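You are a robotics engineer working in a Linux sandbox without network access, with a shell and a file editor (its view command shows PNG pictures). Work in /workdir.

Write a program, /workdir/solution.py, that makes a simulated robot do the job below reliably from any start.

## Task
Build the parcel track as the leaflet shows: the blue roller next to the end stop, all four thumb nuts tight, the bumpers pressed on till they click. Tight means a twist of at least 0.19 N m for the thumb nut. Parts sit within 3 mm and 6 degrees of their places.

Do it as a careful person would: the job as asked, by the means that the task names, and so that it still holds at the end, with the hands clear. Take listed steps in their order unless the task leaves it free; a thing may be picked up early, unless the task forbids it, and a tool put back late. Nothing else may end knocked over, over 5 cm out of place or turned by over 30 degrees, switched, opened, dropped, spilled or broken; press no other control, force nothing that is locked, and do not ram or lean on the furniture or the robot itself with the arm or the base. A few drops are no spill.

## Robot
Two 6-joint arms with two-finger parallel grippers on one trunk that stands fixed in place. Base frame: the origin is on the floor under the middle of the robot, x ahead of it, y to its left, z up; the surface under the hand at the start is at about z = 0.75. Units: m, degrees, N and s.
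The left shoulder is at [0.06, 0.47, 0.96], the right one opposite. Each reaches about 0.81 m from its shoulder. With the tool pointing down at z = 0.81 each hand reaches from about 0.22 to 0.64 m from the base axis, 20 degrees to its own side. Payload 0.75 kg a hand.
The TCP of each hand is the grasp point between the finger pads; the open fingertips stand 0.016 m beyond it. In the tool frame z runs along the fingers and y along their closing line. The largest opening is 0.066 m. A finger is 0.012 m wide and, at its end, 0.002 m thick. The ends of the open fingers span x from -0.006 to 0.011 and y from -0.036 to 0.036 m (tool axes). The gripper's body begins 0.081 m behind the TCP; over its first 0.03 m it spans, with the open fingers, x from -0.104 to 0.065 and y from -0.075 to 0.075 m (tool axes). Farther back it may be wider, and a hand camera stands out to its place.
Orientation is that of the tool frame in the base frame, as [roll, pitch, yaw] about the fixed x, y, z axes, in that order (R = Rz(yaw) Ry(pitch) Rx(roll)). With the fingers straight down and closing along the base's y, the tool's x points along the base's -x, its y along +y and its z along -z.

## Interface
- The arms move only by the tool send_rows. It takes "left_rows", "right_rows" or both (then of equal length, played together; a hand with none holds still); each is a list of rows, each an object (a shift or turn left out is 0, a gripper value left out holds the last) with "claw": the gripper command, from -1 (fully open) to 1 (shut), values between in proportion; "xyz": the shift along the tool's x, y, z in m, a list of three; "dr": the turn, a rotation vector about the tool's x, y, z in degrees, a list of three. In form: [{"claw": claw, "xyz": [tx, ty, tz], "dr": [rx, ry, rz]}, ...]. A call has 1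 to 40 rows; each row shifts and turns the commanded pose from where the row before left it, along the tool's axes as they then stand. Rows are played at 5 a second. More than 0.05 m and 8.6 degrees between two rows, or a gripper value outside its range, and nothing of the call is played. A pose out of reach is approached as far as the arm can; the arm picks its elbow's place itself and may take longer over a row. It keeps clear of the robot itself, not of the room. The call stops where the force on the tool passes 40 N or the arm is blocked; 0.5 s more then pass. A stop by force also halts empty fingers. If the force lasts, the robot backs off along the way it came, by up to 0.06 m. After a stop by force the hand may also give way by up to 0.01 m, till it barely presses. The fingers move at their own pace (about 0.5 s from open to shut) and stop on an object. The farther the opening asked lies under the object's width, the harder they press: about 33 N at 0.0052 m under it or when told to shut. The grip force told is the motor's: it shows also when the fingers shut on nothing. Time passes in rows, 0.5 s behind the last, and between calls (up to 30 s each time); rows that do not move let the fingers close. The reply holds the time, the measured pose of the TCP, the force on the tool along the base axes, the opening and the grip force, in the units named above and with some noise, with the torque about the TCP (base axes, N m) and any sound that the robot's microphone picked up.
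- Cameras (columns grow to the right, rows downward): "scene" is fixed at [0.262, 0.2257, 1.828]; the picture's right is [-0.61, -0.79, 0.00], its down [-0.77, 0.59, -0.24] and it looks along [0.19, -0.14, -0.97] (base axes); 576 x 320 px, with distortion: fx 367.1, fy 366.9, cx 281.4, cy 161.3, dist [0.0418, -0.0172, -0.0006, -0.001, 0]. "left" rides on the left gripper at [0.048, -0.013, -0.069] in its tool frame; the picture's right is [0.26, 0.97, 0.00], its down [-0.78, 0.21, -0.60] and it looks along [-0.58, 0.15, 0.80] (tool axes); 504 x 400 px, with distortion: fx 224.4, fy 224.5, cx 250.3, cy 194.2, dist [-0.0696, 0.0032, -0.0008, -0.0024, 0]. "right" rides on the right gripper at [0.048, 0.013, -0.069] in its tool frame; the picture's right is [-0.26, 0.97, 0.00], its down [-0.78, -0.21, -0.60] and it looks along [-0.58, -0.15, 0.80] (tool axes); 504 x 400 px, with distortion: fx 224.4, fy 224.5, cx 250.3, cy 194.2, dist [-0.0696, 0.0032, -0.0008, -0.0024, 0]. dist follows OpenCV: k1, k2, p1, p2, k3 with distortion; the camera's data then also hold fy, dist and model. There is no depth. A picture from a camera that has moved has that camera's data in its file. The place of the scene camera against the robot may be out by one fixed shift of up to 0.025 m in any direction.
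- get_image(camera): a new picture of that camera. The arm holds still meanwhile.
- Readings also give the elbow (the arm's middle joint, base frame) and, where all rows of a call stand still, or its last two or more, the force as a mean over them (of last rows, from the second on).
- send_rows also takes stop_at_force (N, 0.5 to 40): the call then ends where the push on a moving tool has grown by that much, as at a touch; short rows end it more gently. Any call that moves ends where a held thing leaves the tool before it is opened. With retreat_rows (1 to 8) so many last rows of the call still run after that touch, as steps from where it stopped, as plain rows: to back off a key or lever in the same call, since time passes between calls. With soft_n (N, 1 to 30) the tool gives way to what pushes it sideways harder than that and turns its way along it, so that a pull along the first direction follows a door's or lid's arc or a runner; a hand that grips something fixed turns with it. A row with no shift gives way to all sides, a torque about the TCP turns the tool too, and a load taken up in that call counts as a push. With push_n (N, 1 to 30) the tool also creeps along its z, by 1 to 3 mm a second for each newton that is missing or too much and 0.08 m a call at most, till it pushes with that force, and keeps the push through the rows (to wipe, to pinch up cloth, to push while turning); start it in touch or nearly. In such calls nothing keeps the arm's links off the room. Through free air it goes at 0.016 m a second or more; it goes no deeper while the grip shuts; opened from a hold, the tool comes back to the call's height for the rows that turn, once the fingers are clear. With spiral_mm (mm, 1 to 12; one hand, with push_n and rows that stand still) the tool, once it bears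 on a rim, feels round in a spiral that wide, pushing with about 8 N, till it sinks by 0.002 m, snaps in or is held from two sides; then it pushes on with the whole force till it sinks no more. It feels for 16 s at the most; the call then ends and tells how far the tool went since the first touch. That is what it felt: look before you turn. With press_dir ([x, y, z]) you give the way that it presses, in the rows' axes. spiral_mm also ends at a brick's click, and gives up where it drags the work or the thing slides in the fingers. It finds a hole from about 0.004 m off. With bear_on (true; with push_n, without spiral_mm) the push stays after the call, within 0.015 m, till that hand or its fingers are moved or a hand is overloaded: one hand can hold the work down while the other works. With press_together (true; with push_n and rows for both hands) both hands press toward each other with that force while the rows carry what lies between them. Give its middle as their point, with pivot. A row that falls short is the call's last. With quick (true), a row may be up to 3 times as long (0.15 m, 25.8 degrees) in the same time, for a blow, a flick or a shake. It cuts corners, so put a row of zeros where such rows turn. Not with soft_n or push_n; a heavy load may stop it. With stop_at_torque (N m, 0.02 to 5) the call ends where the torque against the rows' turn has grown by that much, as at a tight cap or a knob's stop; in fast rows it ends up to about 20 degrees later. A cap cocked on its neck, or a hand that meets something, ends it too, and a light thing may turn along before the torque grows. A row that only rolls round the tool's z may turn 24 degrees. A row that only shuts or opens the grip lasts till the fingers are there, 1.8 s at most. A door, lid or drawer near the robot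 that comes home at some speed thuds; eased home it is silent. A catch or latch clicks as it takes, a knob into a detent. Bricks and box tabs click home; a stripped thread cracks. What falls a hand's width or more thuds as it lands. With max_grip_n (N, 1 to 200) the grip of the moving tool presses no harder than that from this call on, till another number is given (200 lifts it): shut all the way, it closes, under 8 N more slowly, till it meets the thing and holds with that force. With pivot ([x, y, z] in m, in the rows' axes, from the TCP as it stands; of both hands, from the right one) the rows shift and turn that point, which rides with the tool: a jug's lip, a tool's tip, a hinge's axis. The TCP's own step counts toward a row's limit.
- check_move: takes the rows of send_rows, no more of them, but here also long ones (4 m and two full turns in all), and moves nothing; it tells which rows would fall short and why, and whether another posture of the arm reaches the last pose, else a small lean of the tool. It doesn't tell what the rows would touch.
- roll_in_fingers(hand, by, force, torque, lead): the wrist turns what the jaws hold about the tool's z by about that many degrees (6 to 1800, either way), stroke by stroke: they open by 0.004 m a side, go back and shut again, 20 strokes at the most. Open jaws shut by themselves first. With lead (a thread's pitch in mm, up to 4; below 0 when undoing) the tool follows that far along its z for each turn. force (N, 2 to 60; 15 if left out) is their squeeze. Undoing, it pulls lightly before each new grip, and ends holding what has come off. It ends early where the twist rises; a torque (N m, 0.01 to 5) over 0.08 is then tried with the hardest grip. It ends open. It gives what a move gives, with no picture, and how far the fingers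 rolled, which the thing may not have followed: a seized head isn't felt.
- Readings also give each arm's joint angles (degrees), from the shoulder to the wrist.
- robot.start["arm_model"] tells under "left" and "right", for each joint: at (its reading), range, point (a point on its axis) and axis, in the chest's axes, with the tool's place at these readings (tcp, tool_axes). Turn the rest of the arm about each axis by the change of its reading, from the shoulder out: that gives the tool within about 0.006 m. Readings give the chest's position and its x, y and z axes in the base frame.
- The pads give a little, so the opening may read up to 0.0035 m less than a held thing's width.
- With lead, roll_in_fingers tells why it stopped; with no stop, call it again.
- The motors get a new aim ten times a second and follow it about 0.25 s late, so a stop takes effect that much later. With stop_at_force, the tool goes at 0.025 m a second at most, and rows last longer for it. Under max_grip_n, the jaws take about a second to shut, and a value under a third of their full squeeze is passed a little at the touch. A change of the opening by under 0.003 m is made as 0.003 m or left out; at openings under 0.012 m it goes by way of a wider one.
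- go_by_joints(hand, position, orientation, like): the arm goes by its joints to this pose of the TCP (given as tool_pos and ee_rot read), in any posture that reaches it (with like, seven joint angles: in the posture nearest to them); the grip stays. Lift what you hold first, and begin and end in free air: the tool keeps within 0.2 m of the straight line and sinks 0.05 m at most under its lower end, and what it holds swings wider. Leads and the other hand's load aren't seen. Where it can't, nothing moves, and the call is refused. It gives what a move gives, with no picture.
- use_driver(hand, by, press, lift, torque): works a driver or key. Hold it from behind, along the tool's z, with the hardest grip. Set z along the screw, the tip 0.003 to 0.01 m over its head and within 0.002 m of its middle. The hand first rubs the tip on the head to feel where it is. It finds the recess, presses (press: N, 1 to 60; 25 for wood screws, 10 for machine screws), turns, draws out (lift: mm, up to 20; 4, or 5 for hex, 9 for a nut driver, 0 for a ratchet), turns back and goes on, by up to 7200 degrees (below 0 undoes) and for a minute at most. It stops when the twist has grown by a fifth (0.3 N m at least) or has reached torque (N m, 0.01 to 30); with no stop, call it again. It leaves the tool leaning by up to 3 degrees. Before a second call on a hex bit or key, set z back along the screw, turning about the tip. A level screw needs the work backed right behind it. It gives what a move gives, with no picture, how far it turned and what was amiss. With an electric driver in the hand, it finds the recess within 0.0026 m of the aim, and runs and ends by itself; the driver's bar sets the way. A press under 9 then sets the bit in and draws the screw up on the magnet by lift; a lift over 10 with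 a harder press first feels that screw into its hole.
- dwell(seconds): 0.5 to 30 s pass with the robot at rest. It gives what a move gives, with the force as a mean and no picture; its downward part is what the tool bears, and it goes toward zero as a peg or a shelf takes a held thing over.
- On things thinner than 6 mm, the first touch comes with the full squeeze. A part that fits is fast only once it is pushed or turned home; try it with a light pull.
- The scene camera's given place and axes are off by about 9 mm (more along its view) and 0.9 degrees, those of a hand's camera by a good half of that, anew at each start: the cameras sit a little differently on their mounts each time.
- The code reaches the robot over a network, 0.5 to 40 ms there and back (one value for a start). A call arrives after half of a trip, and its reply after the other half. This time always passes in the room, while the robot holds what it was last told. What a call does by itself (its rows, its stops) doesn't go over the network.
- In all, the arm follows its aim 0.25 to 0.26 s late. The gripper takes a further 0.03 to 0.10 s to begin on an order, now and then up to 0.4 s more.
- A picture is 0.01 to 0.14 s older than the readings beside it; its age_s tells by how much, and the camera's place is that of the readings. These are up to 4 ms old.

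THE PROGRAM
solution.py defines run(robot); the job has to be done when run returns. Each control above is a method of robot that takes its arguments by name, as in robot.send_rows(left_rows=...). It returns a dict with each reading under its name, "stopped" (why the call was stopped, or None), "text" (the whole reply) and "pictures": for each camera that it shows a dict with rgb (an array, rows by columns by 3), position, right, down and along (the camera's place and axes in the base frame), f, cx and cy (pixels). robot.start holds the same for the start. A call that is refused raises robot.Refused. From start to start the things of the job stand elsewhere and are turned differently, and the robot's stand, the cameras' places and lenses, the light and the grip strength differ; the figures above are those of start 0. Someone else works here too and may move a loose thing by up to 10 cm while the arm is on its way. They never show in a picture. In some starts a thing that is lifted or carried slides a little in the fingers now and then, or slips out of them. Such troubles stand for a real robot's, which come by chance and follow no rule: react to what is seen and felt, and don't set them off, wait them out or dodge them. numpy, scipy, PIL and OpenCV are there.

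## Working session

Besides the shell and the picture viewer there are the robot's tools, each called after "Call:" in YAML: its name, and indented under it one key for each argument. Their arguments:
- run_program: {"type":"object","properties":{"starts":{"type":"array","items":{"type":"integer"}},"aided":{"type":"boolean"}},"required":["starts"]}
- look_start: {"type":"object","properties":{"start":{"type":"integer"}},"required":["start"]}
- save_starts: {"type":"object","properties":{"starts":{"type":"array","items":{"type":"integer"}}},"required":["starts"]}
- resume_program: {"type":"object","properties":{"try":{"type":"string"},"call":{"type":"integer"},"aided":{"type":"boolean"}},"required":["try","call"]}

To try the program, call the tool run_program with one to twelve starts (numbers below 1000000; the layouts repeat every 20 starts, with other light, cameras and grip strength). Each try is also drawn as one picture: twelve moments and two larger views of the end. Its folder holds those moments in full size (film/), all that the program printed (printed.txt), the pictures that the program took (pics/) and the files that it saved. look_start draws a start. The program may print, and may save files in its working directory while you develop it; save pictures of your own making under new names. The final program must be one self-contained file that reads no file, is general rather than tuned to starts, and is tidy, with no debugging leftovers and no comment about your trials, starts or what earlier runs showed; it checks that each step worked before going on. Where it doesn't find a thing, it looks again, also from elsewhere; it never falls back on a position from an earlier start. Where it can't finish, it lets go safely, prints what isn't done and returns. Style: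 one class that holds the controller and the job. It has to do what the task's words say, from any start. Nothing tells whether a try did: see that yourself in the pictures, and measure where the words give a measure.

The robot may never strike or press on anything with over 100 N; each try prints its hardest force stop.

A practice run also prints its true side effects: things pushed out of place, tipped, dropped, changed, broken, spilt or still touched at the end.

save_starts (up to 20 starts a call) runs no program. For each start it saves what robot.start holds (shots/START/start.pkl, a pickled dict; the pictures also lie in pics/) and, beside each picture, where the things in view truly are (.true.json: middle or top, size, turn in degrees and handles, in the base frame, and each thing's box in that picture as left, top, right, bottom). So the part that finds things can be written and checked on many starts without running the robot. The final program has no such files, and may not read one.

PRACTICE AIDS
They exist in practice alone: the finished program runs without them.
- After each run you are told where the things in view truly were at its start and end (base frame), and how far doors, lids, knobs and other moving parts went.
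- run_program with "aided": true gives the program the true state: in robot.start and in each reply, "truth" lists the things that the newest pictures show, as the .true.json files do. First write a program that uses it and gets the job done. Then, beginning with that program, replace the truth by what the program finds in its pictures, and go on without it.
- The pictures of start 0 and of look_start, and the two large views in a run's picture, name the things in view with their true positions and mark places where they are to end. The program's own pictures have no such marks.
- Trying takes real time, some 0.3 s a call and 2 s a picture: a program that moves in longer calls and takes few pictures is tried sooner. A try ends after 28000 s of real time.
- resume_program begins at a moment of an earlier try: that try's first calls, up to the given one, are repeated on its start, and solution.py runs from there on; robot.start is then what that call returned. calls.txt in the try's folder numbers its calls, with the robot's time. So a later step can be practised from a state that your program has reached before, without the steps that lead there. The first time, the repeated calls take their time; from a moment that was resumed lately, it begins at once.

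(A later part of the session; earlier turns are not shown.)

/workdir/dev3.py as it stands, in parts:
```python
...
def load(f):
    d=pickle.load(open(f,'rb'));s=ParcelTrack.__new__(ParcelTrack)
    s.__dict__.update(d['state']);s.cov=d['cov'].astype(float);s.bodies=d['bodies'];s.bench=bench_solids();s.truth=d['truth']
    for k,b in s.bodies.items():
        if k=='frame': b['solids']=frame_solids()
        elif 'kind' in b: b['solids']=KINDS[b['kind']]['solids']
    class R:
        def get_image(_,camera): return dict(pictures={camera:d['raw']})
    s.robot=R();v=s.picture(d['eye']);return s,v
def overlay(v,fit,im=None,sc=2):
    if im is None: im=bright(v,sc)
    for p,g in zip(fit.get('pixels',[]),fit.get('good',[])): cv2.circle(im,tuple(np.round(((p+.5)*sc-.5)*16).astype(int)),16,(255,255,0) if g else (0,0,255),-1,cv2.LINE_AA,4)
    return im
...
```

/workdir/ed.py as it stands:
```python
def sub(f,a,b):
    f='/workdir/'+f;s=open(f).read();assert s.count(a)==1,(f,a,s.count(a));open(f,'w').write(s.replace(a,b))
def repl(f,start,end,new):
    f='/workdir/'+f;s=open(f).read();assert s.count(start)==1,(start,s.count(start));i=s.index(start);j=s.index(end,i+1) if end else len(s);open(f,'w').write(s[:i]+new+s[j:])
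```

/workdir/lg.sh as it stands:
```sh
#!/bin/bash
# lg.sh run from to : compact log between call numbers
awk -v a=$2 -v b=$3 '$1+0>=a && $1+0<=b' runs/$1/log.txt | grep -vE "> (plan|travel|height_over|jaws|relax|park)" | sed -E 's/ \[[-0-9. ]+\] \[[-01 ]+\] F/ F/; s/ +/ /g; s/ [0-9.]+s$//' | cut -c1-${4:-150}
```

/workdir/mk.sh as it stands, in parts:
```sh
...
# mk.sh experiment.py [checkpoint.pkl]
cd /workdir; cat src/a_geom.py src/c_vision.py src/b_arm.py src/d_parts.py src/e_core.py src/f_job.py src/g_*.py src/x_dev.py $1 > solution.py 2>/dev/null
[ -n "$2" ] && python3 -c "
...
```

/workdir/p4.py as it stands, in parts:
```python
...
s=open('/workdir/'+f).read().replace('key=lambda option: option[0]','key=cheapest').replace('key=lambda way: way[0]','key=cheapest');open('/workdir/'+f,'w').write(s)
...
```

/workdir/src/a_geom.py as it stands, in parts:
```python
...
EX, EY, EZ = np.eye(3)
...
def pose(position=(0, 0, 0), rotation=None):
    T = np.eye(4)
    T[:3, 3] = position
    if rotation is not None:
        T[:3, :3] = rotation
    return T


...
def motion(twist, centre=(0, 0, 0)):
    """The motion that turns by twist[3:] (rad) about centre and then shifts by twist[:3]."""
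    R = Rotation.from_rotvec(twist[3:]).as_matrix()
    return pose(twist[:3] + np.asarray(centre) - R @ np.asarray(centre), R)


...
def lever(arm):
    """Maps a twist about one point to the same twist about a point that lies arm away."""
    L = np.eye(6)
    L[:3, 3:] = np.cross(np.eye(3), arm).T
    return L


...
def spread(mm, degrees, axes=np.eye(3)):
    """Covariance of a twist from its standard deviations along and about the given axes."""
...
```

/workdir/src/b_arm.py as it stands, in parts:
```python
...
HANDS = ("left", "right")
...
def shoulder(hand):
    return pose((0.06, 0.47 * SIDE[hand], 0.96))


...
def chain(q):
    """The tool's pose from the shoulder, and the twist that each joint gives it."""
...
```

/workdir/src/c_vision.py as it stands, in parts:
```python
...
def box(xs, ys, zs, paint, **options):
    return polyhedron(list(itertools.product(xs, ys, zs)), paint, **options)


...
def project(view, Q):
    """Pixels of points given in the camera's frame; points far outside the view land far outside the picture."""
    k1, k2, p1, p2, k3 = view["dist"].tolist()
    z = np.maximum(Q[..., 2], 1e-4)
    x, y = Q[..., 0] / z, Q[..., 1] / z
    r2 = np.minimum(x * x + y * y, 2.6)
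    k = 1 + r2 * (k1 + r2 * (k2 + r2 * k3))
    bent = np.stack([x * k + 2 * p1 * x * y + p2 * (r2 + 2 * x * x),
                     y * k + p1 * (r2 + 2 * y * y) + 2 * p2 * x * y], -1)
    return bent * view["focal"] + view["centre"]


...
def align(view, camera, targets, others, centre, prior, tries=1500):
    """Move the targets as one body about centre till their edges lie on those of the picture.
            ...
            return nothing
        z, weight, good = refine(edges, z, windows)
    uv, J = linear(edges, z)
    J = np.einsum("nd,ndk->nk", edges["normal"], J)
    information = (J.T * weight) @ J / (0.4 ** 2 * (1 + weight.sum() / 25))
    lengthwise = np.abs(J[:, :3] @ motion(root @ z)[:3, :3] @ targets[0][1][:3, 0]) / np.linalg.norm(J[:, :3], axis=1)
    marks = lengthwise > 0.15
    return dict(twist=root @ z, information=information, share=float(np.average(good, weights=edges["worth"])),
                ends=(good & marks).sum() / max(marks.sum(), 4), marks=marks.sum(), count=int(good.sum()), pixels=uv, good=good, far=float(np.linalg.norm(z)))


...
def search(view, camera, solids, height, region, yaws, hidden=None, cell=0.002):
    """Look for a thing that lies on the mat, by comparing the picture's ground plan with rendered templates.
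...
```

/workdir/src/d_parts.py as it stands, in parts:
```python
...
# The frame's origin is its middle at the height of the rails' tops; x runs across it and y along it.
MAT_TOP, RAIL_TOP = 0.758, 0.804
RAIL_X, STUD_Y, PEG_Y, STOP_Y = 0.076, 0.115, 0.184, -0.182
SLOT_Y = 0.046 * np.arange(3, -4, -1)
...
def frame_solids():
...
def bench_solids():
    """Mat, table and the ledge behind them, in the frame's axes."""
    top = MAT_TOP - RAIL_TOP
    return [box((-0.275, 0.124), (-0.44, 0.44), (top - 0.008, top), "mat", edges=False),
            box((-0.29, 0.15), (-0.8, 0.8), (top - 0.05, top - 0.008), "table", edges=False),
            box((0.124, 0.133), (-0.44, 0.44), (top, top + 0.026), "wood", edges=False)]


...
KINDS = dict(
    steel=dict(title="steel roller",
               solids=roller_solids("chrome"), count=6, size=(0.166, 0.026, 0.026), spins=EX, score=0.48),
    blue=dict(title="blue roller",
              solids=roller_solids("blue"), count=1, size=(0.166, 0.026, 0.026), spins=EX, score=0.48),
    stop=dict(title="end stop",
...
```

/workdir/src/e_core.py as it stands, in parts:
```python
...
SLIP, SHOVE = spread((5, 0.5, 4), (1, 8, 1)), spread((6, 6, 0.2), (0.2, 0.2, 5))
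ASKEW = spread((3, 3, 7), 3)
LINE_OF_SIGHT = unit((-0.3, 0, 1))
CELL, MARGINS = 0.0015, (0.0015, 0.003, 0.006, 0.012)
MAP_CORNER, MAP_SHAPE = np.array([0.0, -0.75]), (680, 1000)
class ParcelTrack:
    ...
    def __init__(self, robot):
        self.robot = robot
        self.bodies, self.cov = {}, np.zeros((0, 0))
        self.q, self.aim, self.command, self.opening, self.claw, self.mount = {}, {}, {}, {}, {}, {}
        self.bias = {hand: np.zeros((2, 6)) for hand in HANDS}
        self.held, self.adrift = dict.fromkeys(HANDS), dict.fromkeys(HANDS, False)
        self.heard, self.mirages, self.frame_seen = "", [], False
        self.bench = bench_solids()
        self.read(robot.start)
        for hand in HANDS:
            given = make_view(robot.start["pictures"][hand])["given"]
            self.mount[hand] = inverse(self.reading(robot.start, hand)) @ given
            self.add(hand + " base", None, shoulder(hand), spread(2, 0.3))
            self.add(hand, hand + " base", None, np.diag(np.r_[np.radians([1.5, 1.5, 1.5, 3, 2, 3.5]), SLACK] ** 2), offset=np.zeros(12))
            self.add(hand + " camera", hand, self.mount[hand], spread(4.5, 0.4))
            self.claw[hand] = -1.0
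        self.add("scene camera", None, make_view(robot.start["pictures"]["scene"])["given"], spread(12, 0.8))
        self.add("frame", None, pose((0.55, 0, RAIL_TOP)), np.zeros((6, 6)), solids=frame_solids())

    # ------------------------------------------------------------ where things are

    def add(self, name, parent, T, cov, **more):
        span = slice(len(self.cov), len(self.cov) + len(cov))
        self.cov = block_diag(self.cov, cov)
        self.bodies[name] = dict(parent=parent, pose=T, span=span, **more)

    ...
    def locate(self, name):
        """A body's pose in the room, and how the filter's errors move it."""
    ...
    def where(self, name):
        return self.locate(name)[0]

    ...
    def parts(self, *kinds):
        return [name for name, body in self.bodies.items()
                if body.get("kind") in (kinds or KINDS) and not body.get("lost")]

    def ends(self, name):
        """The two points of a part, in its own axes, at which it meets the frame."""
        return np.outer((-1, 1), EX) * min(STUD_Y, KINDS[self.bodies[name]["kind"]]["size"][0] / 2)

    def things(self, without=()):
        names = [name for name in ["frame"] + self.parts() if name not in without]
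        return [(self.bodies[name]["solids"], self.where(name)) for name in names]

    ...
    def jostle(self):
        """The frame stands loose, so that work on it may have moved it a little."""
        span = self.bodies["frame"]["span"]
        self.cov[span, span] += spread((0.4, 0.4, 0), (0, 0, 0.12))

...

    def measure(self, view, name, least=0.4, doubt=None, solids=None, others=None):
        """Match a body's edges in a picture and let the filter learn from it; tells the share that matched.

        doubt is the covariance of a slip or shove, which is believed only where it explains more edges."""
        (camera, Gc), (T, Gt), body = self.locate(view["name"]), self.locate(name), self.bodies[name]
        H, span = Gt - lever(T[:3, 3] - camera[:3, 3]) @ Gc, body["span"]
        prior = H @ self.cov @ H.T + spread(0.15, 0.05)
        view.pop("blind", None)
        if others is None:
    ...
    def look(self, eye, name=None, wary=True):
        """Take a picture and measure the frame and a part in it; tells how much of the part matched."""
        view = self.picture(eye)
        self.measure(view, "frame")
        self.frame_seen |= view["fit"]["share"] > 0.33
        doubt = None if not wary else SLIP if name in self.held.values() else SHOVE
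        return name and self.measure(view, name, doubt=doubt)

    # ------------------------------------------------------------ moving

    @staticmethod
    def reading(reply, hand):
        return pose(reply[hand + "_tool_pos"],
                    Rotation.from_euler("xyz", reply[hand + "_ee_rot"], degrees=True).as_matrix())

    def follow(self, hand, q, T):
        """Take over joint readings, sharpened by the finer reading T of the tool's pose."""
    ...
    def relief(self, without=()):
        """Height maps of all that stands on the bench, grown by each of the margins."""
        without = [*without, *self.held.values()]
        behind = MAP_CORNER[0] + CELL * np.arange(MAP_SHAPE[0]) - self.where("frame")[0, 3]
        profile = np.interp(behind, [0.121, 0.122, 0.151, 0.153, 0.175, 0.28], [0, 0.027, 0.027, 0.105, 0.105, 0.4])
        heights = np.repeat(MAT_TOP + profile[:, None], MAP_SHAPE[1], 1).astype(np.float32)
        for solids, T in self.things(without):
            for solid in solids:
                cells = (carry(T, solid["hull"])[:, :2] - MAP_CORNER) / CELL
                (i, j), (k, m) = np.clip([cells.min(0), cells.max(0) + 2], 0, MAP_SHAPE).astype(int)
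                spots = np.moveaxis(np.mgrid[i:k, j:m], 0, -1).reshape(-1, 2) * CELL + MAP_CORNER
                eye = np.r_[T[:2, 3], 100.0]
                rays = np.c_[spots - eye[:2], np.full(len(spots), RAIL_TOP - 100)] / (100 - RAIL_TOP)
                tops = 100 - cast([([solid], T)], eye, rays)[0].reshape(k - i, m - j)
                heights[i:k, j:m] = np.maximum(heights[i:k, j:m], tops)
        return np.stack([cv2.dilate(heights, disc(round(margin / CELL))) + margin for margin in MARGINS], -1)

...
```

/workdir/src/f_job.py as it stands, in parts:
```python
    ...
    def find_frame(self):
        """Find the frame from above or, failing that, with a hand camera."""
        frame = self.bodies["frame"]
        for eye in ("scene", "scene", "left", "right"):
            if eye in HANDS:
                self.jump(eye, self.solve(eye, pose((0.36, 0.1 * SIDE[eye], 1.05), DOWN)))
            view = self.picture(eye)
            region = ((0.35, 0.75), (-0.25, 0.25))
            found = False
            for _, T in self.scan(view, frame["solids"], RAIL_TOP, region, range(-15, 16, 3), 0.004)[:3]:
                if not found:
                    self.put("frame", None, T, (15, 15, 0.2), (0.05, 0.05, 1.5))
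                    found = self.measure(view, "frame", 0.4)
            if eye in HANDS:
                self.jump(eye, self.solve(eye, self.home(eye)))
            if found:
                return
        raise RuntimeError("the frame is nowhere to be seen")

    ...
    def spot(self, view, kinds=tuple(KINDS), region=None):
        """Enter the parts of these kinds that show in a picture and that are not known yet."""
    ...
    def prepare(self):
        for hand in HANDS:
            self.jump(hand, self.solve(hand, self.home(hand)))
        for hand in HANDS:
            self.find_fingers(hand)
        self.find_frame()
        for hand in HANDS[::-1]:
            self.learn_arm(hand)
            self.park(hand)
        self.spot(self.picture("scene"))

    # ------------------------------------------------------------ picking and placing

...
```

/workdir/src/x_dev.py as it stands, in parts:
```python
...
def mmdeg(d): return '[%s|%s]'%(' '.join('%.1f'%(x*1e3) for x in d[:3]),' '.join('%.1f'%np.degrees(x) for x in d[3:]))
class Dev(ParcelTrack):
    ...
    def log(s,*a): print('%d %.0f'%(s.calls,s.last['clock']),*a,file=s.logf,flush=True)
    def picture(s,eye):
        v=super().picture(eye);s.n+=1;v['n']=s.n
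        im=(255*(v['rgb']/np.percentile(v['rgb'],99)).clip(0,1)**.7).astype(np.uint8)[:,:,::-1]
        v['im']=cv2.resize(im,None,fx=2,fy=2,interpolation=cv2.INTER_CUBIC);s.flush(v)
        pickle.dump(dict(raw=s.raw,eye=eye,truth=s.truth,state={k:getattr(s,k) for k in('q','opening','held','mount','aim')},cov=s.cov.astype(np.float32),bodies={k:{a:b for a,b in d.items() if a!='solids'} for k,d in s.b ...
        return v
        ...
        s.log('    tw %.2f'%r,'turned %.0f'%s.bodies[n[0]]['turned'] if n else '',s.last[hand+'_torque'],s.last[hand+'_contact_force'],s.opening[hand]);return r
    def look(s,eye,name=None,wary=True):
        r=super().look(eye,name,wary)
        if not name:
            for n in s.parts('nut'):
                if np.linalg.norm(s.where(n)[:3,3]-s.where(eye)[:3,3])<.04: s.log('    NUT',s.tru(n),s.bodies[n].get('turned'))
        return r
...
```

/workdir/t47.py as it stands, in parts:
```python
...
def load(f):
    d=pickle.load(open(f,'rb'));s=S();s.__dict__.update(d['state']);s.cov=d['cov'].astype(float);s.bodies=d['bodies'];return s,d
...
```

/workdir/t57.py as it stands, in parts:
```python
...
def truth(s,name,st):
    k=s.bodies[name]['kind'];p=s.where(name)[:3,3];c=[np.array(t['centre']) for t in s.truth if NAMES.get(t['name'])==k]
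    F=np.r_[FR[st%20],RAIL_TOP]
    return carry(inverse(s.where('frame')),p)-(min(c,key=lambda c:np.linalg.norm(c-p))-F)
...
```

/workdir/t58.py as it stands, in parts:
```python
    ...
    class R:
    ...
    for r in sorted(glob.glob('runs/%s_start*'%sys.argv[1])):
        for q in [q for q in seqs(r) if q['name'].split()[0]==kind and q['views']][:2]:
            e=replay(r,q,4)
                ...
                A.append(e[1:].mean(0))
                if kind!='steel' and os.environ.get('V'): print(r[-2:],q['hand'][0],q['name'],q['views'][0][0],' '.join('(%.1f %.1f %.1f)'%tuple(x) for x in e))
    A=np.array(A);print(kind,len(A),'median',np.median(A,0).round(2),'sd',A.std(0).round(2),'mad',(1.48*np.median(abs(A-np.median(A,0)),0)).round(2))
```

```bash
cd /workdir && cat > p11.py <<'E'
from ed import *
sub('src/c_vision.py','''    r2 = np.minimum(x * x + y * y, 2.6)
    k = 1 + r2 * (k1 + r2 * (k2 + r2 * k3))
    bent = np.stack([x * k + 2 * p1 * x * y + p2 * (r2 + 2 * x * x),
                     y * k + p1 * (r2 + 2 * y * y) + 2 * p2 * x * y], -1)
''','''    r2 = np.minimum(x * x + y * y, 2.6)
    k = 1 + r2 * (k1 + r2 * (k2 + r2 * k3)) + np.clip(2 * (p1 * y + p2 * x), -0.05, 0.05)
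    bent = np.stack([x * k + p2 * r2, y * k + p1 * r2], -1)
''')
sub('src/c_vision.py',"max(marks.sum(), 4), marks=marks.sum(), count","max(marks.sum(), 4), count")
sub('src/d_parts.py','''    return [box((-0.275, 0.124), (-0.44, 0.44), (top - 0.008, top), "mat", edges=False),
            box((-0.29, 0.15),''','''    return [box(*MAT, (top - 0.008, top), "mat", edges=False),
            box((-0.272, 0.15),''')
sub('src/d_parts.py','''MAT_TOP, RAIL_TOP = 0.758, 0.804
''','''MAT, MAT_TOP, RAIL_TOP = ((-0.25, 0.124), (-0.44, 0.44)), 0.758, 0.804
''')
sub('src/d_parts.py',"in the frame's axes.","in the axes that the frame has at first.")
sub('src/e_core.py',"        self.bench = bench_solids()\n","")
sub('src/e_core.py','''solids=frame_solids())
''','''solids=frame_solids())
        self.add("bench", None, self.where("frame"), np.zeros((6, 6)), solids=bench_solids())
''')
sub('src/e_core.py','''CELL * np.arange(MAP_SHAPE[0]) - self.where("frame")[0, 3]''','''CELL * np.arange(MAP_SHAPE[0]) - self.where("bench")[0, 3]''')
repl('src/e_core.py','    def measure(self','    # ------------------------------------------------------------ moving','''    def setting(self, view, name):
        """All else that may show around a body in a picture."""
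        view["blind"] = view["robot"] * (self.bodies[name]["parent"] not in HANDS)
        return self.things([name]) + [(self.bodies["bench"]["solids"], self.where("bench"))] + view["grippers"]

    def measure(self, view, name, least=0.4, doubt=None, solids=None, others=None):
        """Match a body's edges in a picture and let the filter learn from it; tells the share that matched.

        doubt is the covariance of a slip or shove, which is believed only where it explains more edges."""
        (camera, Gc), (T, Gt), body = self.locate(view["name"]), self.locate(name), self.bodies[name]
        H, span = Gt - lever(T[:3, 3] - camera[:3, 3]) @ Gc, body["span"]
        prior = H @ self.cov @ H.T + spread(0.15, 0.05)
        targets, others, shifted = [(solids or body["solids"], T)], others or self.setting(view, name), False
        fit = align(view, camera, targets, others, T[:3, 3], prior)
        if doubt is not None:
            wide = prior + H[:, span] @ doubt @ H[:, span].T
            rival = align(view, camera, targets, others, T[:3, 3], wide)
            shifted = rival["share"] > fit["share"] + 0.12 and rival["count"] > fit["count"] + 6
            fit, prior = (rival, wide) if shifted else (fit, prior)
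        view.update(fit=fit, shifted=shifted)
        if fit["share"] < least or fit["count"] < 14:
            return 0.0
        if shifted:
            self.cov[span, span] += doubt
        ray = T[:3, 3] - camera[:3, 3]
        unsure = SIZE_DOUBT * np.r_[ray, np.cross(fit["middle"] - T[:3, 3], ray) * 0] * ("kind" in body)
        self.learn(H, prior, fit, unsure)
        return fit["share"]

    def learn(self, H, prior, fit, unsure):
        """Update the filter from a fit that may be off by some multiple of the twist unsure."""
        information, sureness = fit["information"], np.linalg.inv(prior)
        evidence = (sureness + information) @ fit["twist"]
        discount = np.eye(6) - np.outer(information @ unsure, unsure) / (1 + unsure @ information @ unsure)
        after = np.linalg.inv(sureness + discount @ information)
        gain = self.cov @ H.T @ sureness
        self.cov -= gain @ (prior - after) @ gain.T
        self.cov = (self.cov + self.cov.T) / 2
        change = gain @ after @ discount @ evidence
        for body in self.bodies.values():
            if "offset" in body:
                body["offset"] += change[body["span"]]
            else:
                body["pose"] = motion(change[body["span"]], body["pose"][:3, 3]) @ body["pose"]

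    def trace(self, view, name):
        """Look for a long part's ends all along its line, and take it to be there if they show clearly better."""
        body, camera, others = self.bodies[name], self.where(view["name"]), self.setting(view, name)
        best, first = (0.0, 0.0), view["fit"]
        for shift in np.arange(-9, 10) * 0.012:
            T = self.where(name) @ pose(shift * EX)
            fit = align(view, camera, [(body["solids"], T)], others, T[:3, 3], spread((5, 1, 1), 0.4, T[:3, :3]), 200)
            if fit["share"] > max(0.45, first["share"] + 0.05) and fit["ends"] > max(0.35, first["ends"] + 0.15):
                best = max(best, (fit["share"] + fit["ends"], shift + fit["twist"][:3] @ T[:3, 0]))
        if abs(best[1]) > 0.004:
            body["pose"] = body["pose"] @ pose(best[1] * EX)
            self.cov[body["span"], body["span"]] += spread((5, 0, 0), 0, body["pose"][:3, :3])
            return self.measure(view, name)

    def look(self, eye, name, wary=True):
        """Take a picture and measure the frame and a part in it; tells how well the part matched."""
        view = self.picture(eye)
        self.measure(view, "frame")
        self.frame_seen |= view["fit"]["share"] > 0.33
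        share = self.measure(view, name, doubt=None if not wary else SLIP if name in self.held.values() else SHOVE)
        if wary and self.held[eye] != name and not self.round(name) and view["fit"]["ends"] < 0.4:
            share = self.trace(view, name) or share
            share = share if view["fit"]["ends"] > 0.2 else min(share, 0.45)
        return share

''')
sub('src/e_core.py','''        unsure = SIZE_DOUBT * np.r_[ray, np.cross(fit["middle"] - T[:3, 3], ray) * 0] * ("kind" in body)
        self.learn(H, prior, fit, unsure)
''','''        self.learn(H, prior, fit, np.r_[ray, 0, 0, 0] * SIZE_DOUBT * ("kind" in body))
''')
sub('src/e_core.py',"ASKEW = spread((3, 3, 7), 3)\n","ASKEW, SIZE_DOUBT = spread((3, 3, 7), 3), 0.02\n")
sub('src/e_core.py','''    def ends(self, name):''','''    def round(self, name):
        return KINDS[self.bodies[name]["kind"]]["spins"] is EZ

    def ends(self, name):''')
sub('src/f_job.py','''        self.spot(self.picture("scene"))

''','''        self.bodies["bench"]["pose"] = self.where("frame")
        self.spot(self.picture("scene"))

''')
sub('src/f_job.py','''                    found = self.measure(view, "frame", 0.4)
''','''                    if not self.parts():
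                        self.bodies["bench"]["pose"] = T
                    found = self.measure(view, "frame", 0.4)
''')
sub('dev3.py',"s.bench=bench_solids();s.truth=d['truth']","s.truth=d['truth'];s.frame_seen=0\n    if 'bench' not in s.bodies: s.add('bench',None,s.where('frame'),np.zeros((6,6)))\n    s.bodies['bench']['solids']=bench_solids()")
E
python3 p11.py; sed -i 's/def look(s,eye,name=None,wary=True)/def look(s,eye,name,wary=True)/' src/x_dev.py; ./mk.sh e12.py;  (V=1 python3 t58.py 024 guide > /tmp/a) & python3 t58.py 024 stop blue steel; wait; cat /tmp/a
```

```text
stop 15 median [-0.14 -0.02 -0.08] sd [0.37 0.76 0.64] mad [0.4  0.34 0.44]
blue 12 median [-0.13  0.16  0.4 ] sd [0.24 0.34 0.25] mad [0.19 0.32 0.16]
steel 24 median [0.1  0.29 0.29] sd [8.71 0.2  0.42] mad [0.41 0.19 0.3 ]
41 r guide 1 148 (0.9 1.4 -0.6) (0.6 0.8 -0.6) (1.3 1.2 -0.7)
41 r guide 2 156 (-0.0 0.6 -0.1) (0.6 0.3 -0.2) (0.4 0.3 -0.8) (0.2 0.8 -0.2)
53 l guide 1 134 (0.7 -0.7 -0.7) (0.7 -1.3 -1.6) (0.7 -0.3 -0.8)
53 l guide 2 142 (-0.8 1.4 0.5) (-0.6 0.6 -0.4) (-0.6 1.6 -0.2) (-0.2 1.0 0.7)
56 l guide 2 142 (0.5 -0.1 -1.3) (1.4 -1.3 -1.8) (-0.4 0.0 -0.4) (0.3 -0.9 -1.8)
56 l guide 1 174 (-0.2 -0.5 0.8) (-0.4 -0.9 -0.1) (-0.6 -0.1 0.4) (-0.5 0.5 0.5)
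62 r guide 1 111 (0.9 0.5 0.0) (0.4 1.1 -0.1) (1.5 1.3 -0.7)
62 r guide 2 119 (0.3 0.3 -0.8) (0.1 -0.5 -0.1) (0.9 -0.3 -1.1) (0.8 -0.5 -0.8)
64 l guide 1 218 (-0.1 -0.3 -0.7) (-0.5 0.6 -0.4)
64 l guide 2 224 (-0.1 0.5 0.2) (-0.8 0.5 0.5) (-0.7 0.0 -0.3) (-0.1 0.7 0.9)
65 l guide 2 126 (1.3 -2.2 -1.9) (1.0 -2.0 -1.8) (0.9 -1.0 -0.8) (0.4 -1.5 -1.7)
65 l guide 1 142 (-0.2 1.7 0.1) (0.1 2.0 -0.1) (-0.1 2.0 0.4) (0.4 1.9 0.6)
66 l guide 1 148 (-0.2 0.9 -0.1) (-0.4 1.2 -0.3) (-0.5 1.2 0.1)
66 l guide 2 156 (-0.3 0.3 0.8) (-0.8 0.4 0.6) (-0.7 1.3 0.4) (-0.1 0.8 0.4)
67 r guide 1 198 (-0.1 0.5 -0.4) (0.0 0.8 -0.8) (0.4 -0.4 0.5)
67 r guide 2 206 (-0.1 0.7 0.5) (-0.6 0.9 0.3) (-0.5 0.7 0.1) (0.5 -0.4 -0.2)
70 l guide 1 134 (0.4 -1.2 -0.5) (0.7 -0.7 -0.0) (0.4 0.3 -0.9) (0.1 -0.1 -0.9)
70 l guide 2 148 (-0.3 1.4 0.5) (-0.2 1.1 1.3) (-0.0 1.5 0.3) (-0.0 0.9 0.9)
75 l guide 1 112 (0.8 -0.6 -0.8) (0.3 -0.4 -0.5) (1.2 -0.3 -0.2)
75 l guide 2 120 (0.5 -0.1 1.0) (0.2 0.8 0.9) (0.1 -0.2 1.6) (0.1 0.8 1.4)
78 l guide 1 107 (-0.4 -0.4 0.4) (-0.1 -1.0 0.5) (-0.4 -0.8 0.7) (-0.1 -0.9 0.7)
guide 21 median [ 0.16  0.44 -0.12] sd [0.51 0.84 0.69] mad [0.79 0.93 0.7 ]
```

```bash
cd /workdir && cat > p12.py <<'E'
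from ed import *
sub('src/c_vision.py',"max(marks.sum(), 4), count=int(good.sum()),","max(marks.sum(), 4), count=int(good.sum()), middle=edges[\"P\"].mean(0),")
sub('src/e_core.py','ray = T[:3, 3] - camera[:3, 3]','ray = fit["middle"] - camera[:3, 3]')
sub('t58.py',"if kind!='steel' and os.environ.get('V')","if abs(e).max()>3 or os.environ.get('V')")
sub('t58.py',"and q['views']][:2]","and q['views']][:9]")
E
python3 p12.py; (python3 t58.py 024 guide stop blue > /tmp/a) & python3 t58.py 024 steel; wait; cat /tmp/a
```

```text
41 r steel 4 062 (0.4 -0.3 0.1) (47.5 0.1 0.3) (48.0 -0.2 -0.2) (47.7 0.2 0.4)
41 r steel 3 074 (50.0 -0.6 -0.2) (50.1 -0.8 -0.4) (50.2 -1.0 -0.1) (50.8 -1.1 0.2)
53 l steel 2 038 (-1.4 0.7 4.1) (-1.3 0.4 0.5) (-0.8 0.3 0.7) (-0.3 -0.2 0.8)
53 r steel 3 080 (2.0 -1.1 1.1) (0.4 -0.8 0.1) (51.9 -0.2 -0.2) (51.6 -0.9 0.6)
56 l steel 1 018 (-0.8 0.2 0.1) (-0.7 0.4 0.7) (57.1 0.6 -0.1) (1.4 0.2 -0.1)
62 l steel 6 028 (1.3 0.5 0.0) (1.4 0.5 0.2) (64.5 -0.3 -0.0) (64.5 0.3 0.5)
62 r steel 3 051 (0.1 0.3 0.2) (-0.2 -0.5 0.9) (47.5 0.1 0.3) (48.0 0.3 0.8)
62 r steel 4 064 (0.0 0.1 0.6) (-0.9 -0.4 0.8) (-0.2 0.2 0.7) (48.3 -0.2 1.7)
65 l steel 2 038 (1.9 0.7 0.5) (2.5 0.4 0.7) (1.4 -0.6 0.2) (75.4 -0.1 0.2)
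65 r steel 5 084 (1.1 0.3 -0.2) (1.2 0.3 -0.3) (50.6 -0.2 1.2) (51.5 -0.4 0.1)
75 r steel 5 070 (0.2 0.1 0.5) (0.6 0.2 0.4) (50.2 -0.8 -0.2) (49.2 -0.3 0.3)
83 r steel 2 050 (-0.1 -0.5 0.6) (50.5 -0.6 0.2) (51.1 -0.0 0.5) (51.1 0.3 1.4)
steel 72 median [0.29 0.11 0.18] sd [13.4   0.33  0.44] mad [0.51 0.3  0.36]
guide 21 median [ 0.12  0.33 -0.13] sd [0.46 0.54 0.66] mad [0.52 0.63 0.73]
stop 16 median [-0.17 -0.07 -0.12] sd [0.39 0.72 0.62] mad [0.49 0.41 0.43]
blue 12 median [-0.17  0.16  0.34] sd [0.24 0.32 0.27] mad [0.22 0.31 0.26]
```

```bash
cd /workdir && cat > p13.py <<'E'
from ed import *
sub('src/e_core.py','''            if fit["share"] > max(0.45, first["share"] + 0.05) and fit["ends"] > max(0.35, first["ends"] + 0.15):
''','''            if (fit["share"] > max(0.45, first["share"] + 0.1) and fit["ends"] > max(0.35, first["ends"] + 0.2)
                    and fit["count"] > 1.1 * first["count"] + 4):
''')
E
python3 p13.py; cat > t65.py <<'E'
# displaced beliefs at seize / observer views
import sys,re
from t57 import *
L=[]
for r in sorted(glob.glob('runs/024_start*')):
    ctx=None
    for l in open(r+'/log.txt'):
        w=l.split()
        if len(w)>4 and w[2]=='>' and w[3] in('seize','line_up','confirm','hand_over','set_down','survey'): ctx=w[3];n=0;hand=w[4][0]
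        m=re.search(r'v(\d+) ([lr]) ((steel|blue|stop|guide) \d) ok',l)
        if m and ctx in('seize','line_up'):
            n+=1
            if n==1 and (m[4]!='steel' or m[3][-1] in '14'): L.append((ctx,r+'/v%s.pkl'%m[1],m[3],m[2]))
rng=np.random.default_rng(int(sys.argv[1]));R={}
for ctx,f,name,e in L[int(sys.argv[1])::2]:
    if ctx=='seize' and name[:4]=='stop': continue
    s,v=load(f);b=s.bodies[name];d=rng.uniform(.015,.1 if ctx=='seize' else .04)*rng.choice([-1,1]);b['pose']=b['pose']@pose(d*EX)
    sh=s.look({'l':'left','r':'right'}[e],name);err=np.linalg.norm(truth(s,name,int(re.search(r'start(\d+)',f)[1])))*1e3
    R.setdefault((name.split()[0],ctx),[]).append('ok' if err<6 else 'miss' if sh<.5 else 'WRONG(%s %.0f %.0f %.2f)'%(f[14:-4],d*1e3,err,sh))
for k,a in sorted(R.items()): print(k,*['%s:%d'%(x,a.count(x)) for x in sorted(set(a))])
E
(python3 t65.py 0; python3 t65.py 1) > /tmp/a & python3 t58.py 024 steel; wait; cat /tmp/a
```

```text
53 l steel 2 038 (-1.4 0.7 4.1) (-1.3 0.4 0.5) (-0.8 0.3 0.7) (-0.3 -0.2 0.8)
steel 72 median [0.21 0.11 0.17] sd [0.52 0.31 0.44] mad [0.43 0.29 0.36]
('blue', 'line_up') ok:3
('blue', 'seize') miss:2 ok:7
('guide', 'line_up') miss:2 ok:2
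('guide', 'seize') miss:2 ok:17
('steel', 'line_up') miss:2 ok:4
('steel', 'seize') miss:1 ok:17
('stop', 'line_up') miss:1 ok:4
('blue', 'line_up') ok:9
('blue', 'seize') ok:3
('guide', 'line_up') miss:2 ok:15
('guide', 'seize') miss:2 ok:3
('steel', 'line_up') WRONG(62/v064 -39 50 0.54):1 miss:1 ok:16
('steel', 'seize') miss:1 ok:5
('stop', 'line_up') ok:11
```

```bash
cd /workdir && cat > t66.py <<'E'
from t57 import *
E=[]
for r in sorted(glob.glob('runs/024_start*')):
    n=[l.split()[2] for l in open(r+'/log.txt') if re.search(r'v\d+ [lr] steel',l)][0]
    s,v=load(r+'/%s.pkl'%n);s.truth=pickle.load(open(r+'/v%03d.pkl'%(int(n[1:])-1),'rb'))['truth']
    E+=[truth(s,k,int(r[-2:]))*1e3 for k in s.parts('steel')]
E=np.array(E);print(E.mean(0),E.std(0),abs(E).max(0))
s,v=load('runs/024_start70/v017.pkl');print(s.look('left','steel 3'),truth(s,'steel 3',70))
E
python3 t66.py; cat > t67.py <<'E'
from t57 import *
for r,ns in (('75',range(132,141)),):
  for n in ns:
    s,v=load('runs/024_start%s/v%03d.pkl'%(r,n));s.measure(v,'frame',.33);a=v['fit']['share'];s.jostle();s.jostle();s.measure(v,'nut 1',doubt=SHOVE);f=v['fit'];print(n,'%.2f'%a,'%.2f'%f['share'],f['count'],mmdeg(f['twist']),v['shifted'])
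E
python3 t67.py
```

```text
[-2.2039  3.4665 -0.0174] [1.181  1.8475 0.0492] [4.5842 7.4055 0.1386]
0.4478099937438562 [-0.0187  0.0046 -0.0001]
132 0.58 0.68 96 [-3.0 -1.1 -0.2|0.0 0.2 -0.0] True
133 0.50 0.65 70 [-1.0 -0.9 0.2|0.0 0.0 -0.2] False
134 0.47 0.46 54 [-0.1 0.4 -0.0|0.0 -0.1 0.0] False
135 0.51 0.69 74 [-2.6 -0.9 0.7|0.1 0.1 -0.8] True
136 0.42 0.53 55 [-0.2 0.4 0.3|-0.0 -0.1 0.0] False
137 0.35 0.56 61 [0.6 -0.6 0.3|-0.1 -0.0 0.0] False
138 0.34 0.46 48 [-0.4 -1.4 0.9|-0.1 0.1 -0.1] False
139 0.37 0.46 50 [1.2 -1.0 1.1|-0.1 0.1 0.1] False
140 0.23 0.49 48 [-2.9 -1.8 -2.0|-0.4 0.2 -0.2] False
```

```bash
cd /workdir && cat > t67.py <<'E'
from t57 import *
ims=[]
for r,ns,name in (('75',range(132,141),'nut 1'),):
  s,v=load('runs/024_start%s/v%03d.pkl'%(r,ns[0]))
  for n in ns:
    s2,v=load('runs/024_start%s/v%03d.pkl'%(r,n));s.opening=s2.opening;s.follow('right',s2.q['right'],shoulder('right')@chain(s2.q['right'])[0]);s.robot=s2.robot;v=s.picture('right');s.truth=s2.truth
    s.bodies[name]['pose']=s2.bodies[name]['pose']
    for k in range(4): s.jostle()
    s.measure(v,'frame');a=v['fit'];s.measure(v,name);f=v['fit']
    c=[np.array(t['centre']) for t in s.truth if 'nut' in t['name']];p=s.where(name)[:3,3]
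    print(n,'%.2f'%a['share'],'%.2f'%f['share'],f['count'],mmdeg(f['twist']),((p-min(c,key=lambda c:np.linalg.norm(c-p)))*1e3).round(1))
    if n in(132,135,138,140): ims.append(overlay(v,f,overlay(v,a))[::-1,::-1][200:700,200:900])
cv2.imwrite('v/m.png',np.vstack([np.hstack(ims[:2]),np.hstack(ims[2:])]))
E
python3 t67.py
```

```text
132 0.58 0.53 75 [-0.1 0.0 -0.1|-0.0 0.2 -0.0] [-2.8 -1.  -0.1]
133 0.63 0.51 56 [-0.4 0.1 0.4|-0.0 -0.0 -0.0] [-2.9 -1.   0.4]
134 0.52 0.58 61 [-0.2 -0.3 0.1|-0.0 0.0 -0.0] [-1.9 -1.2 -0.3]
135 0.64 0.44 47 [-0.3 -0.0 0.1|0.0 0.0 -0.0] [-2.5 -1.5  0.1]
136 0.46 0.47 48 [-0.0 -0.2 -0.2|0.0 0.0 0.0] [-2.2 -1.2  0.4]
137 0.62 0.57 62 [-0.7 0.2 -0.2|-0.0 -0.0 -0.1] [-2.6 -1.8 -0.3]
138 0.72 0.33 39 [-0.2 0.1 0.3|0.0 0.0 -0.0] [-2.  -1.6  0.2]
139 0.65 0.55 60 [-0.2 0.4 -0.2|-0.0 -0.0 -0.0] [-2.  -1.9  0.5]
140 0.25 0.53 53 [-2.2 -0.5 -0.2|0.0 0.0 -0.3] [ 0.9  0.2 -0.1]
```

View /workdir/v/m.png

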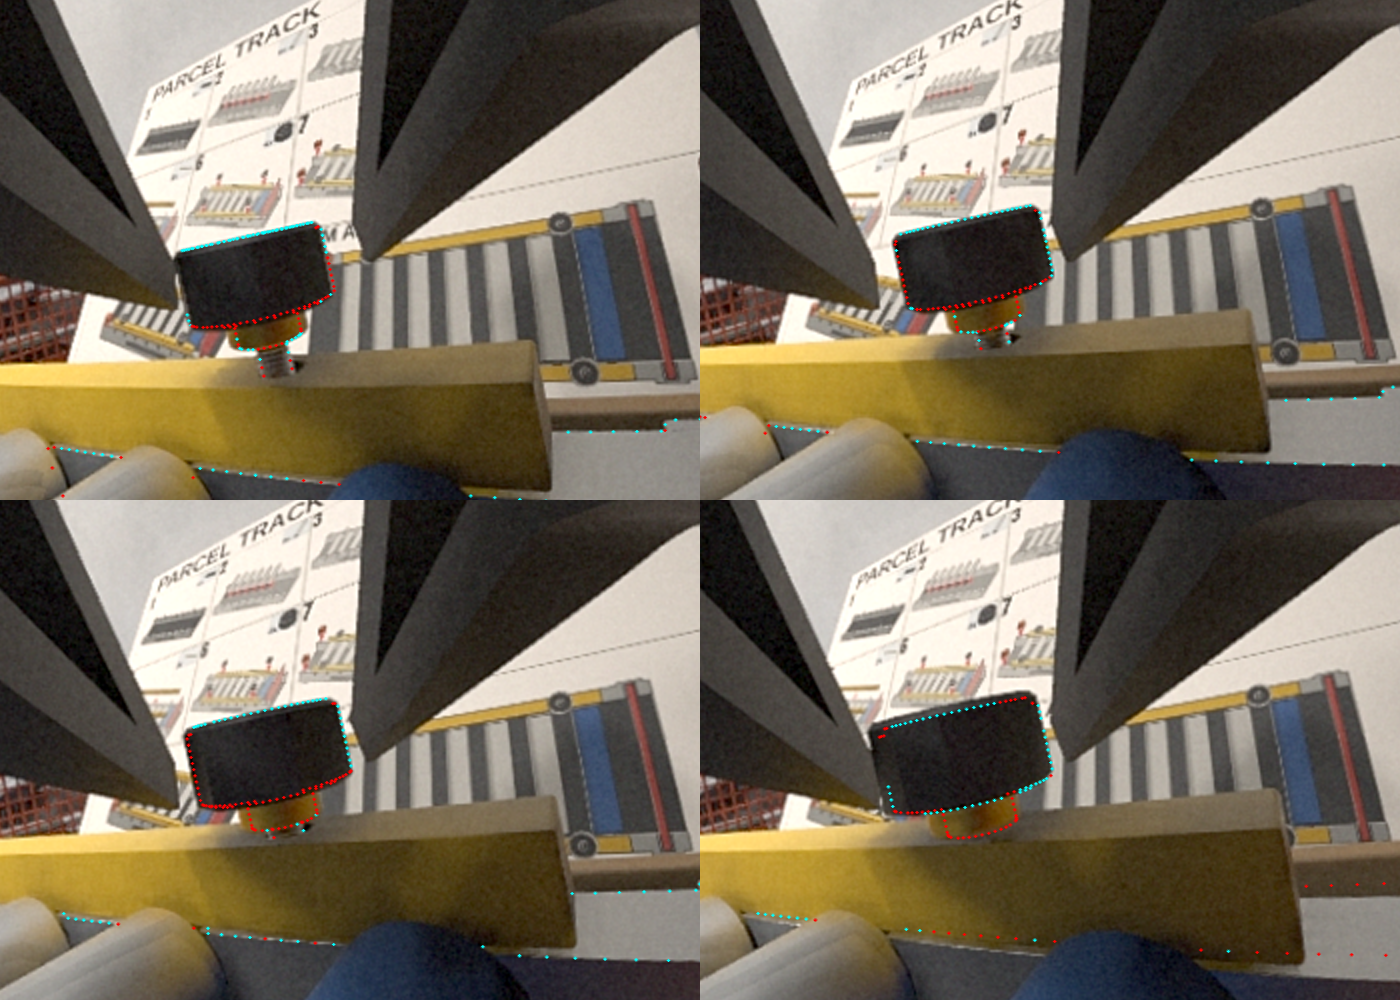

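```bash
cd /workdir && ./lg.sh 024_start70 341 432 175 | grep -vE " frame (ok|NO)| s (nut|bumper)|> (fit_long|fetch|pick|seize|spot|line_up)" | head -75; grep -n -A3 -B1 "left the tool" runs/024_start70/calls.txt | cut -c1-200 | head
```

```text
341 575 drive r 6 [1.2 0.3 1.4|-0.0 -0.4 -0.1] F [0.5, 0.8, -4.0]
341 575 > confirm right stop 1
342 575 v128 l stop 1 ok 0.99 125 [-0.2 -0.7 -1.1|-0.4 0.3 0.1] far 1.5 [-3.6 0.2 -1.1]
342 575 > sits stop 1
342 575 sits True [ 0.2 0.7 0.7 -0.2 0.6 1.4]
343 582 drive l 28 [0.1 -0.7 -1.3|-0.1 -0.2 0.1] F [5.8, 2.1, 0.2]
343 582 DONE stop 1 {'centre': [0.46, -0.122, 0.809], 'yaw': -90.0, 'tilt': 0, 'foot_top_z': [0.778, 0.84]}
343 582 CHECKPOINT 08
343 582 STEP 9 guide [0.076 0. 0.007] 0
343 582 plan 2.1 grasp [-1. 0. 13.] tool z [ 0. -0.34 -0.94] q [-53. 34. 99. -26. 31. 58.]
343 582 plan 9.4 grasp [-50. 0. 12.] tool z [-0. 0.64 -0.77] q [ 53. 39. 100. 75. 23. -106.]
344 588 drive r 24 [0.1 1.0 0.7|-0.0 -0.3 -0.0] F [5.6, -2.3, 0.6]
345 595 drive l 30 [-0.0 -0.4 -2.0|0.2 0.2 -0.1] F [0.2, -0.5, 2.4]
346 595 v129 l guide 1 ok 0.92 153 [-0.9 0.5 -0.1|-0.0 -0.1 -0.2] far 1.5 [-2.4 1. -0. ]
346 595 > grip left guide 1
347 597 drive l 2 [0.4 -1.1 -0.7|0.1 0.2 -0.1] F [0.9, -0.4, 2.4]
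348 599 drive l 5 [-0.2 -0.7 -0.0|0.1 0.2 -0.0] F [0.4, -1.7, 3.0]
349 600 op 0.014 33.1 F [1.1, -0.9, 7.4] [0.23, 0.25, -0.05] at [0.3195 0.0519 0.7776]
350 600 TEXT send_rows ['stopped in row 6 (left hand): the held thing left the tool; the commanded pose is now the measured one'] stopped in row 6 (left hand): the held thing 
350 603 BELIEVE left [ 0. -3.3 -0.5 3.3 4. -3.7]
350 603 FAIL 9 guide the left arm was stopped: stopped in row 6 (left hand): the held thing left the tool; the commanded pose is now the measured one ['fit_long', 'fetch', 'pi
351 604 op 0.0179 0.1 F [-2.9, 0.6, -0.6] [0.08, 0.05, 0.03] at [ 0.2989 -0.558 0.9502]
352 605 op 0.0281 0.2 F [-2.2, 1.4, 0.9] [0.05, 0.02, -0.01] at [ 0.2989 -0.558 0.9501]
353 606 op 0.0 26.0 F [-0.9, 0.5, -4.5] [-0.1, -0.06, 0.04] at [0.3209 0.0517 0.8077]
354 607 op 0.0099 0.0 F [1.4, -1.9, -3.4] [0.1, 0.12, -0.01] at [0.3212 0.0515 0.808 ]
355 609 BELIEVE left [ 0. -0.5 -0.4 -0.3 -0.1 -0. ]
355 609 drive l 6 [2.5 -4.4 8.6|-1.2 -0.5 0.3] F [0.4, -0.3, -6.1]
356 616 BELIEVE left [ 0.4 0.2 0. -0.3 -0.1 0.7]
356 616 drive l 27 [-0.1 0.9 -1.0|-0.3 0.0 -0.2] F [6.1, 2.2, 0.2]
357 616 BELIEVE left [-0.5 0.3 -0.5 0.1 -0.2 -0.4]
357 616 > survey
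358 616 v130 s guide 1 ok 0.85 115 [2.2 0.5 -0.2|-0.0 -0.1 -0.4] far 0.4 [-2.7 1.3 -0. ]
358 616 v130 s guide 2 ok 0.86 105 [1.0 2.4 -0.2|0.0 -0.1 -2.5] far 0.7 [-2.8 0.7 -0. ]
358 616 STEP 9 guide [0.076 0. 0.007] 1
358 616 plan 4.0 grasp [-44. 0. 12.] tool z [ 0.01 -0.17 -0.98] q [-63. 29. 108. -10. 33. 33.]
358 616 plan 18.4 grasp [-50. 0. 12.] tool z [-0.03 0.64 -0.77] q [ 60. 33. 114. 96. 20. -126.]
358 616 plan 7.7 grasp [-46. 0. 13.] tool z [ 0.01 -0.34 -0.94] q [-60. 26. 116. -28. 21. 52.]
358 616 plan 5.2 grasp [-50. 0. 12.] tool z [ 0. 0.64 -0.77] q [ 37. 63. 37. 37. 58. -70.]
358 616 plan 8.1 grasp [-65. 6. 6.] tool z [ 0.64 0.34 -0.69] q [ 50. 48. 72. -46. 21. -13.]
358 616 plan 9.0 grasp [-46. 0. 13.] tool z [-0.01 0.34 -0.94] q [ 64. 34. 101. 20. 28. -47.]
358 616 plan 2.6 grasp [-46. 0. 13.] tool z [-0. -0.34 -0.94] q [-31. 50. 56. -22. 64. 68.]
359 626 drive l 26 [0.7 -0.3 1.3|-0.3 0.1 -0.0] F [-3.0, 5.7, 1.9]
360 626 v131 l guide 2 ok 0.96 188 [-0.6 0.1 0.4|-0.1 -0.1 0.1] far 1.2 [-2.9 0.5 0. ]
360 626 > grip left guide 2
361 628 drive l 2 [-0.1 0.7 -0.7|0.0 0.0 -0.1] F [1.4, -0.9, 2.5]
362 630 drive l 5 [-0.3 0.1 -0.7|-0.1 0.0 -0.3] F [0.9, -1.8, 3.7]
363 631 op 0.014 33.1 F [-3.1, 3.0, 3.3] [-0.46, -0.07, 0.03] at [0.2417 0.0754 0.7762]
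364 632 drive l 4 [2.0 0.2 -0.3|0.1 -0.2 0.1] F [3.0, -5.5, -5.1]
364 632 > thread left guide 2 0.0095
365 632 TEXT send_rows ['stopped in row 6 (left hand): the held thing left the tool; the commanded pose is now the measured one'] stopped in row 6 (left hand): the held thing 
365 635 BELIEVE left [ 0.1 -6.3 -3.1 1.7 11.8 -1.8]
365 635 FAIL 9 guide the left arm was stopped: stopped in row 6 (left hand): the held thing left the tool; the commanded pose is now the measured one ['fit_long', 'thread', 'l
366 636 op 0.0281 0.0 F [-1.2, 0.7, 0.0] [0.0, 0.01, -0.02] at [ 0.2998 -0.5584 0.9498]
367 637 op 0.038 0.0 F [-2.4, 0.9, -0.3] [0.08, 0.07, 0.01] at [ 0.2998 -0.5584 0.9497]
368 638 op 0.0 26.1 F [0.7, 0.6, -3.9] [0.09, 0.12, 0.0] at [0.245 0.0757 0.8786]
369 639 op 0.0099 0.1 F [0.6, -0.8, -3.0] [0.11, 0.09, 0.01] at [0.245 0.0752 0.8792]
370 641 BELIEVE left [ 0.1 -0.6 -0.3 -0.1 -0.2 -0.2]
370 641 drive l 6 [1.6 -2.6 7.3|-1.2 -0.5 0.3] F [0.9, -0.7, -4.6]
371 647 BELIEVE left [ 0.1 0.1 -0.1 -0.3 -0.1 0.1]
371 647 drive l 25 [1.2 -0.5 -0.1|-0.3 -0.2 0.1] F [5.8, 2.1, -0.9]
372 648 BELIEVE left [-0.2 0.4 -0.4 0.3 -0.2 0. ]
372 648 > survey
373 648 v132 s guide 1 ok 0.84 117 [1.9 0.3 -0.2|-0.0 -0.1 -0.5] far 0.4 [-2.9 1. -0. ]
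373 648 v132 s guide 2 ok 0.84 109 [0.9 2.3 -0.2|0.0 -0.1 -1.9] far 0.6 [-3.4 0.9 -0. ]
373 648 STEP 9 guide [0.076 0. 0.007] 2
373 648 plan 2.1 grasp [-1. 0. 13.] tool z [-0. -0.34 -0.94] q [-52. 34. 99. -26. 31. 59.]
373 648 plan 9.8 grasp [-50. 0. 12.] tool z [ 0.01 0.64 -0.77] q [ 53. 39. 101. 75. 22. -106.]
374 658 drive l 30 [-0.5 -0.5 0.2|0.0 0.0 0.1] F [1.5, -1.2, 2.9]
375 658 v133 l guide 1 ok 0.94 163 [-0.3 -0.0 0.1|0.0 -0.1 0.2] far 1.0 [-3.1 0.8 0. ]
375 658 > grip left guide 1
376 660 drive l 2 [-0.1 -0.2 -1.0|0.1 -0.1 0.2] F [0.9, -1.4, 2.3]
377 662 drive l 5 [-0.4 0.4 -0.4|-0.0 0.0 0.0] F [1.1, -1.3, 2.9]
378 663 op 0.014 32.4 F [0.8, -2.5, 4.6] [0.32, -0.03, -0.07] at [0.3195 0.0526 0.7775]
379 664 drive l 4 [-0.7 1.0 -1.9|0.0 0.1 0.4] F [-0.6, 0.2, -6.7]
379 664 > thread left guide 1 0.0095
```

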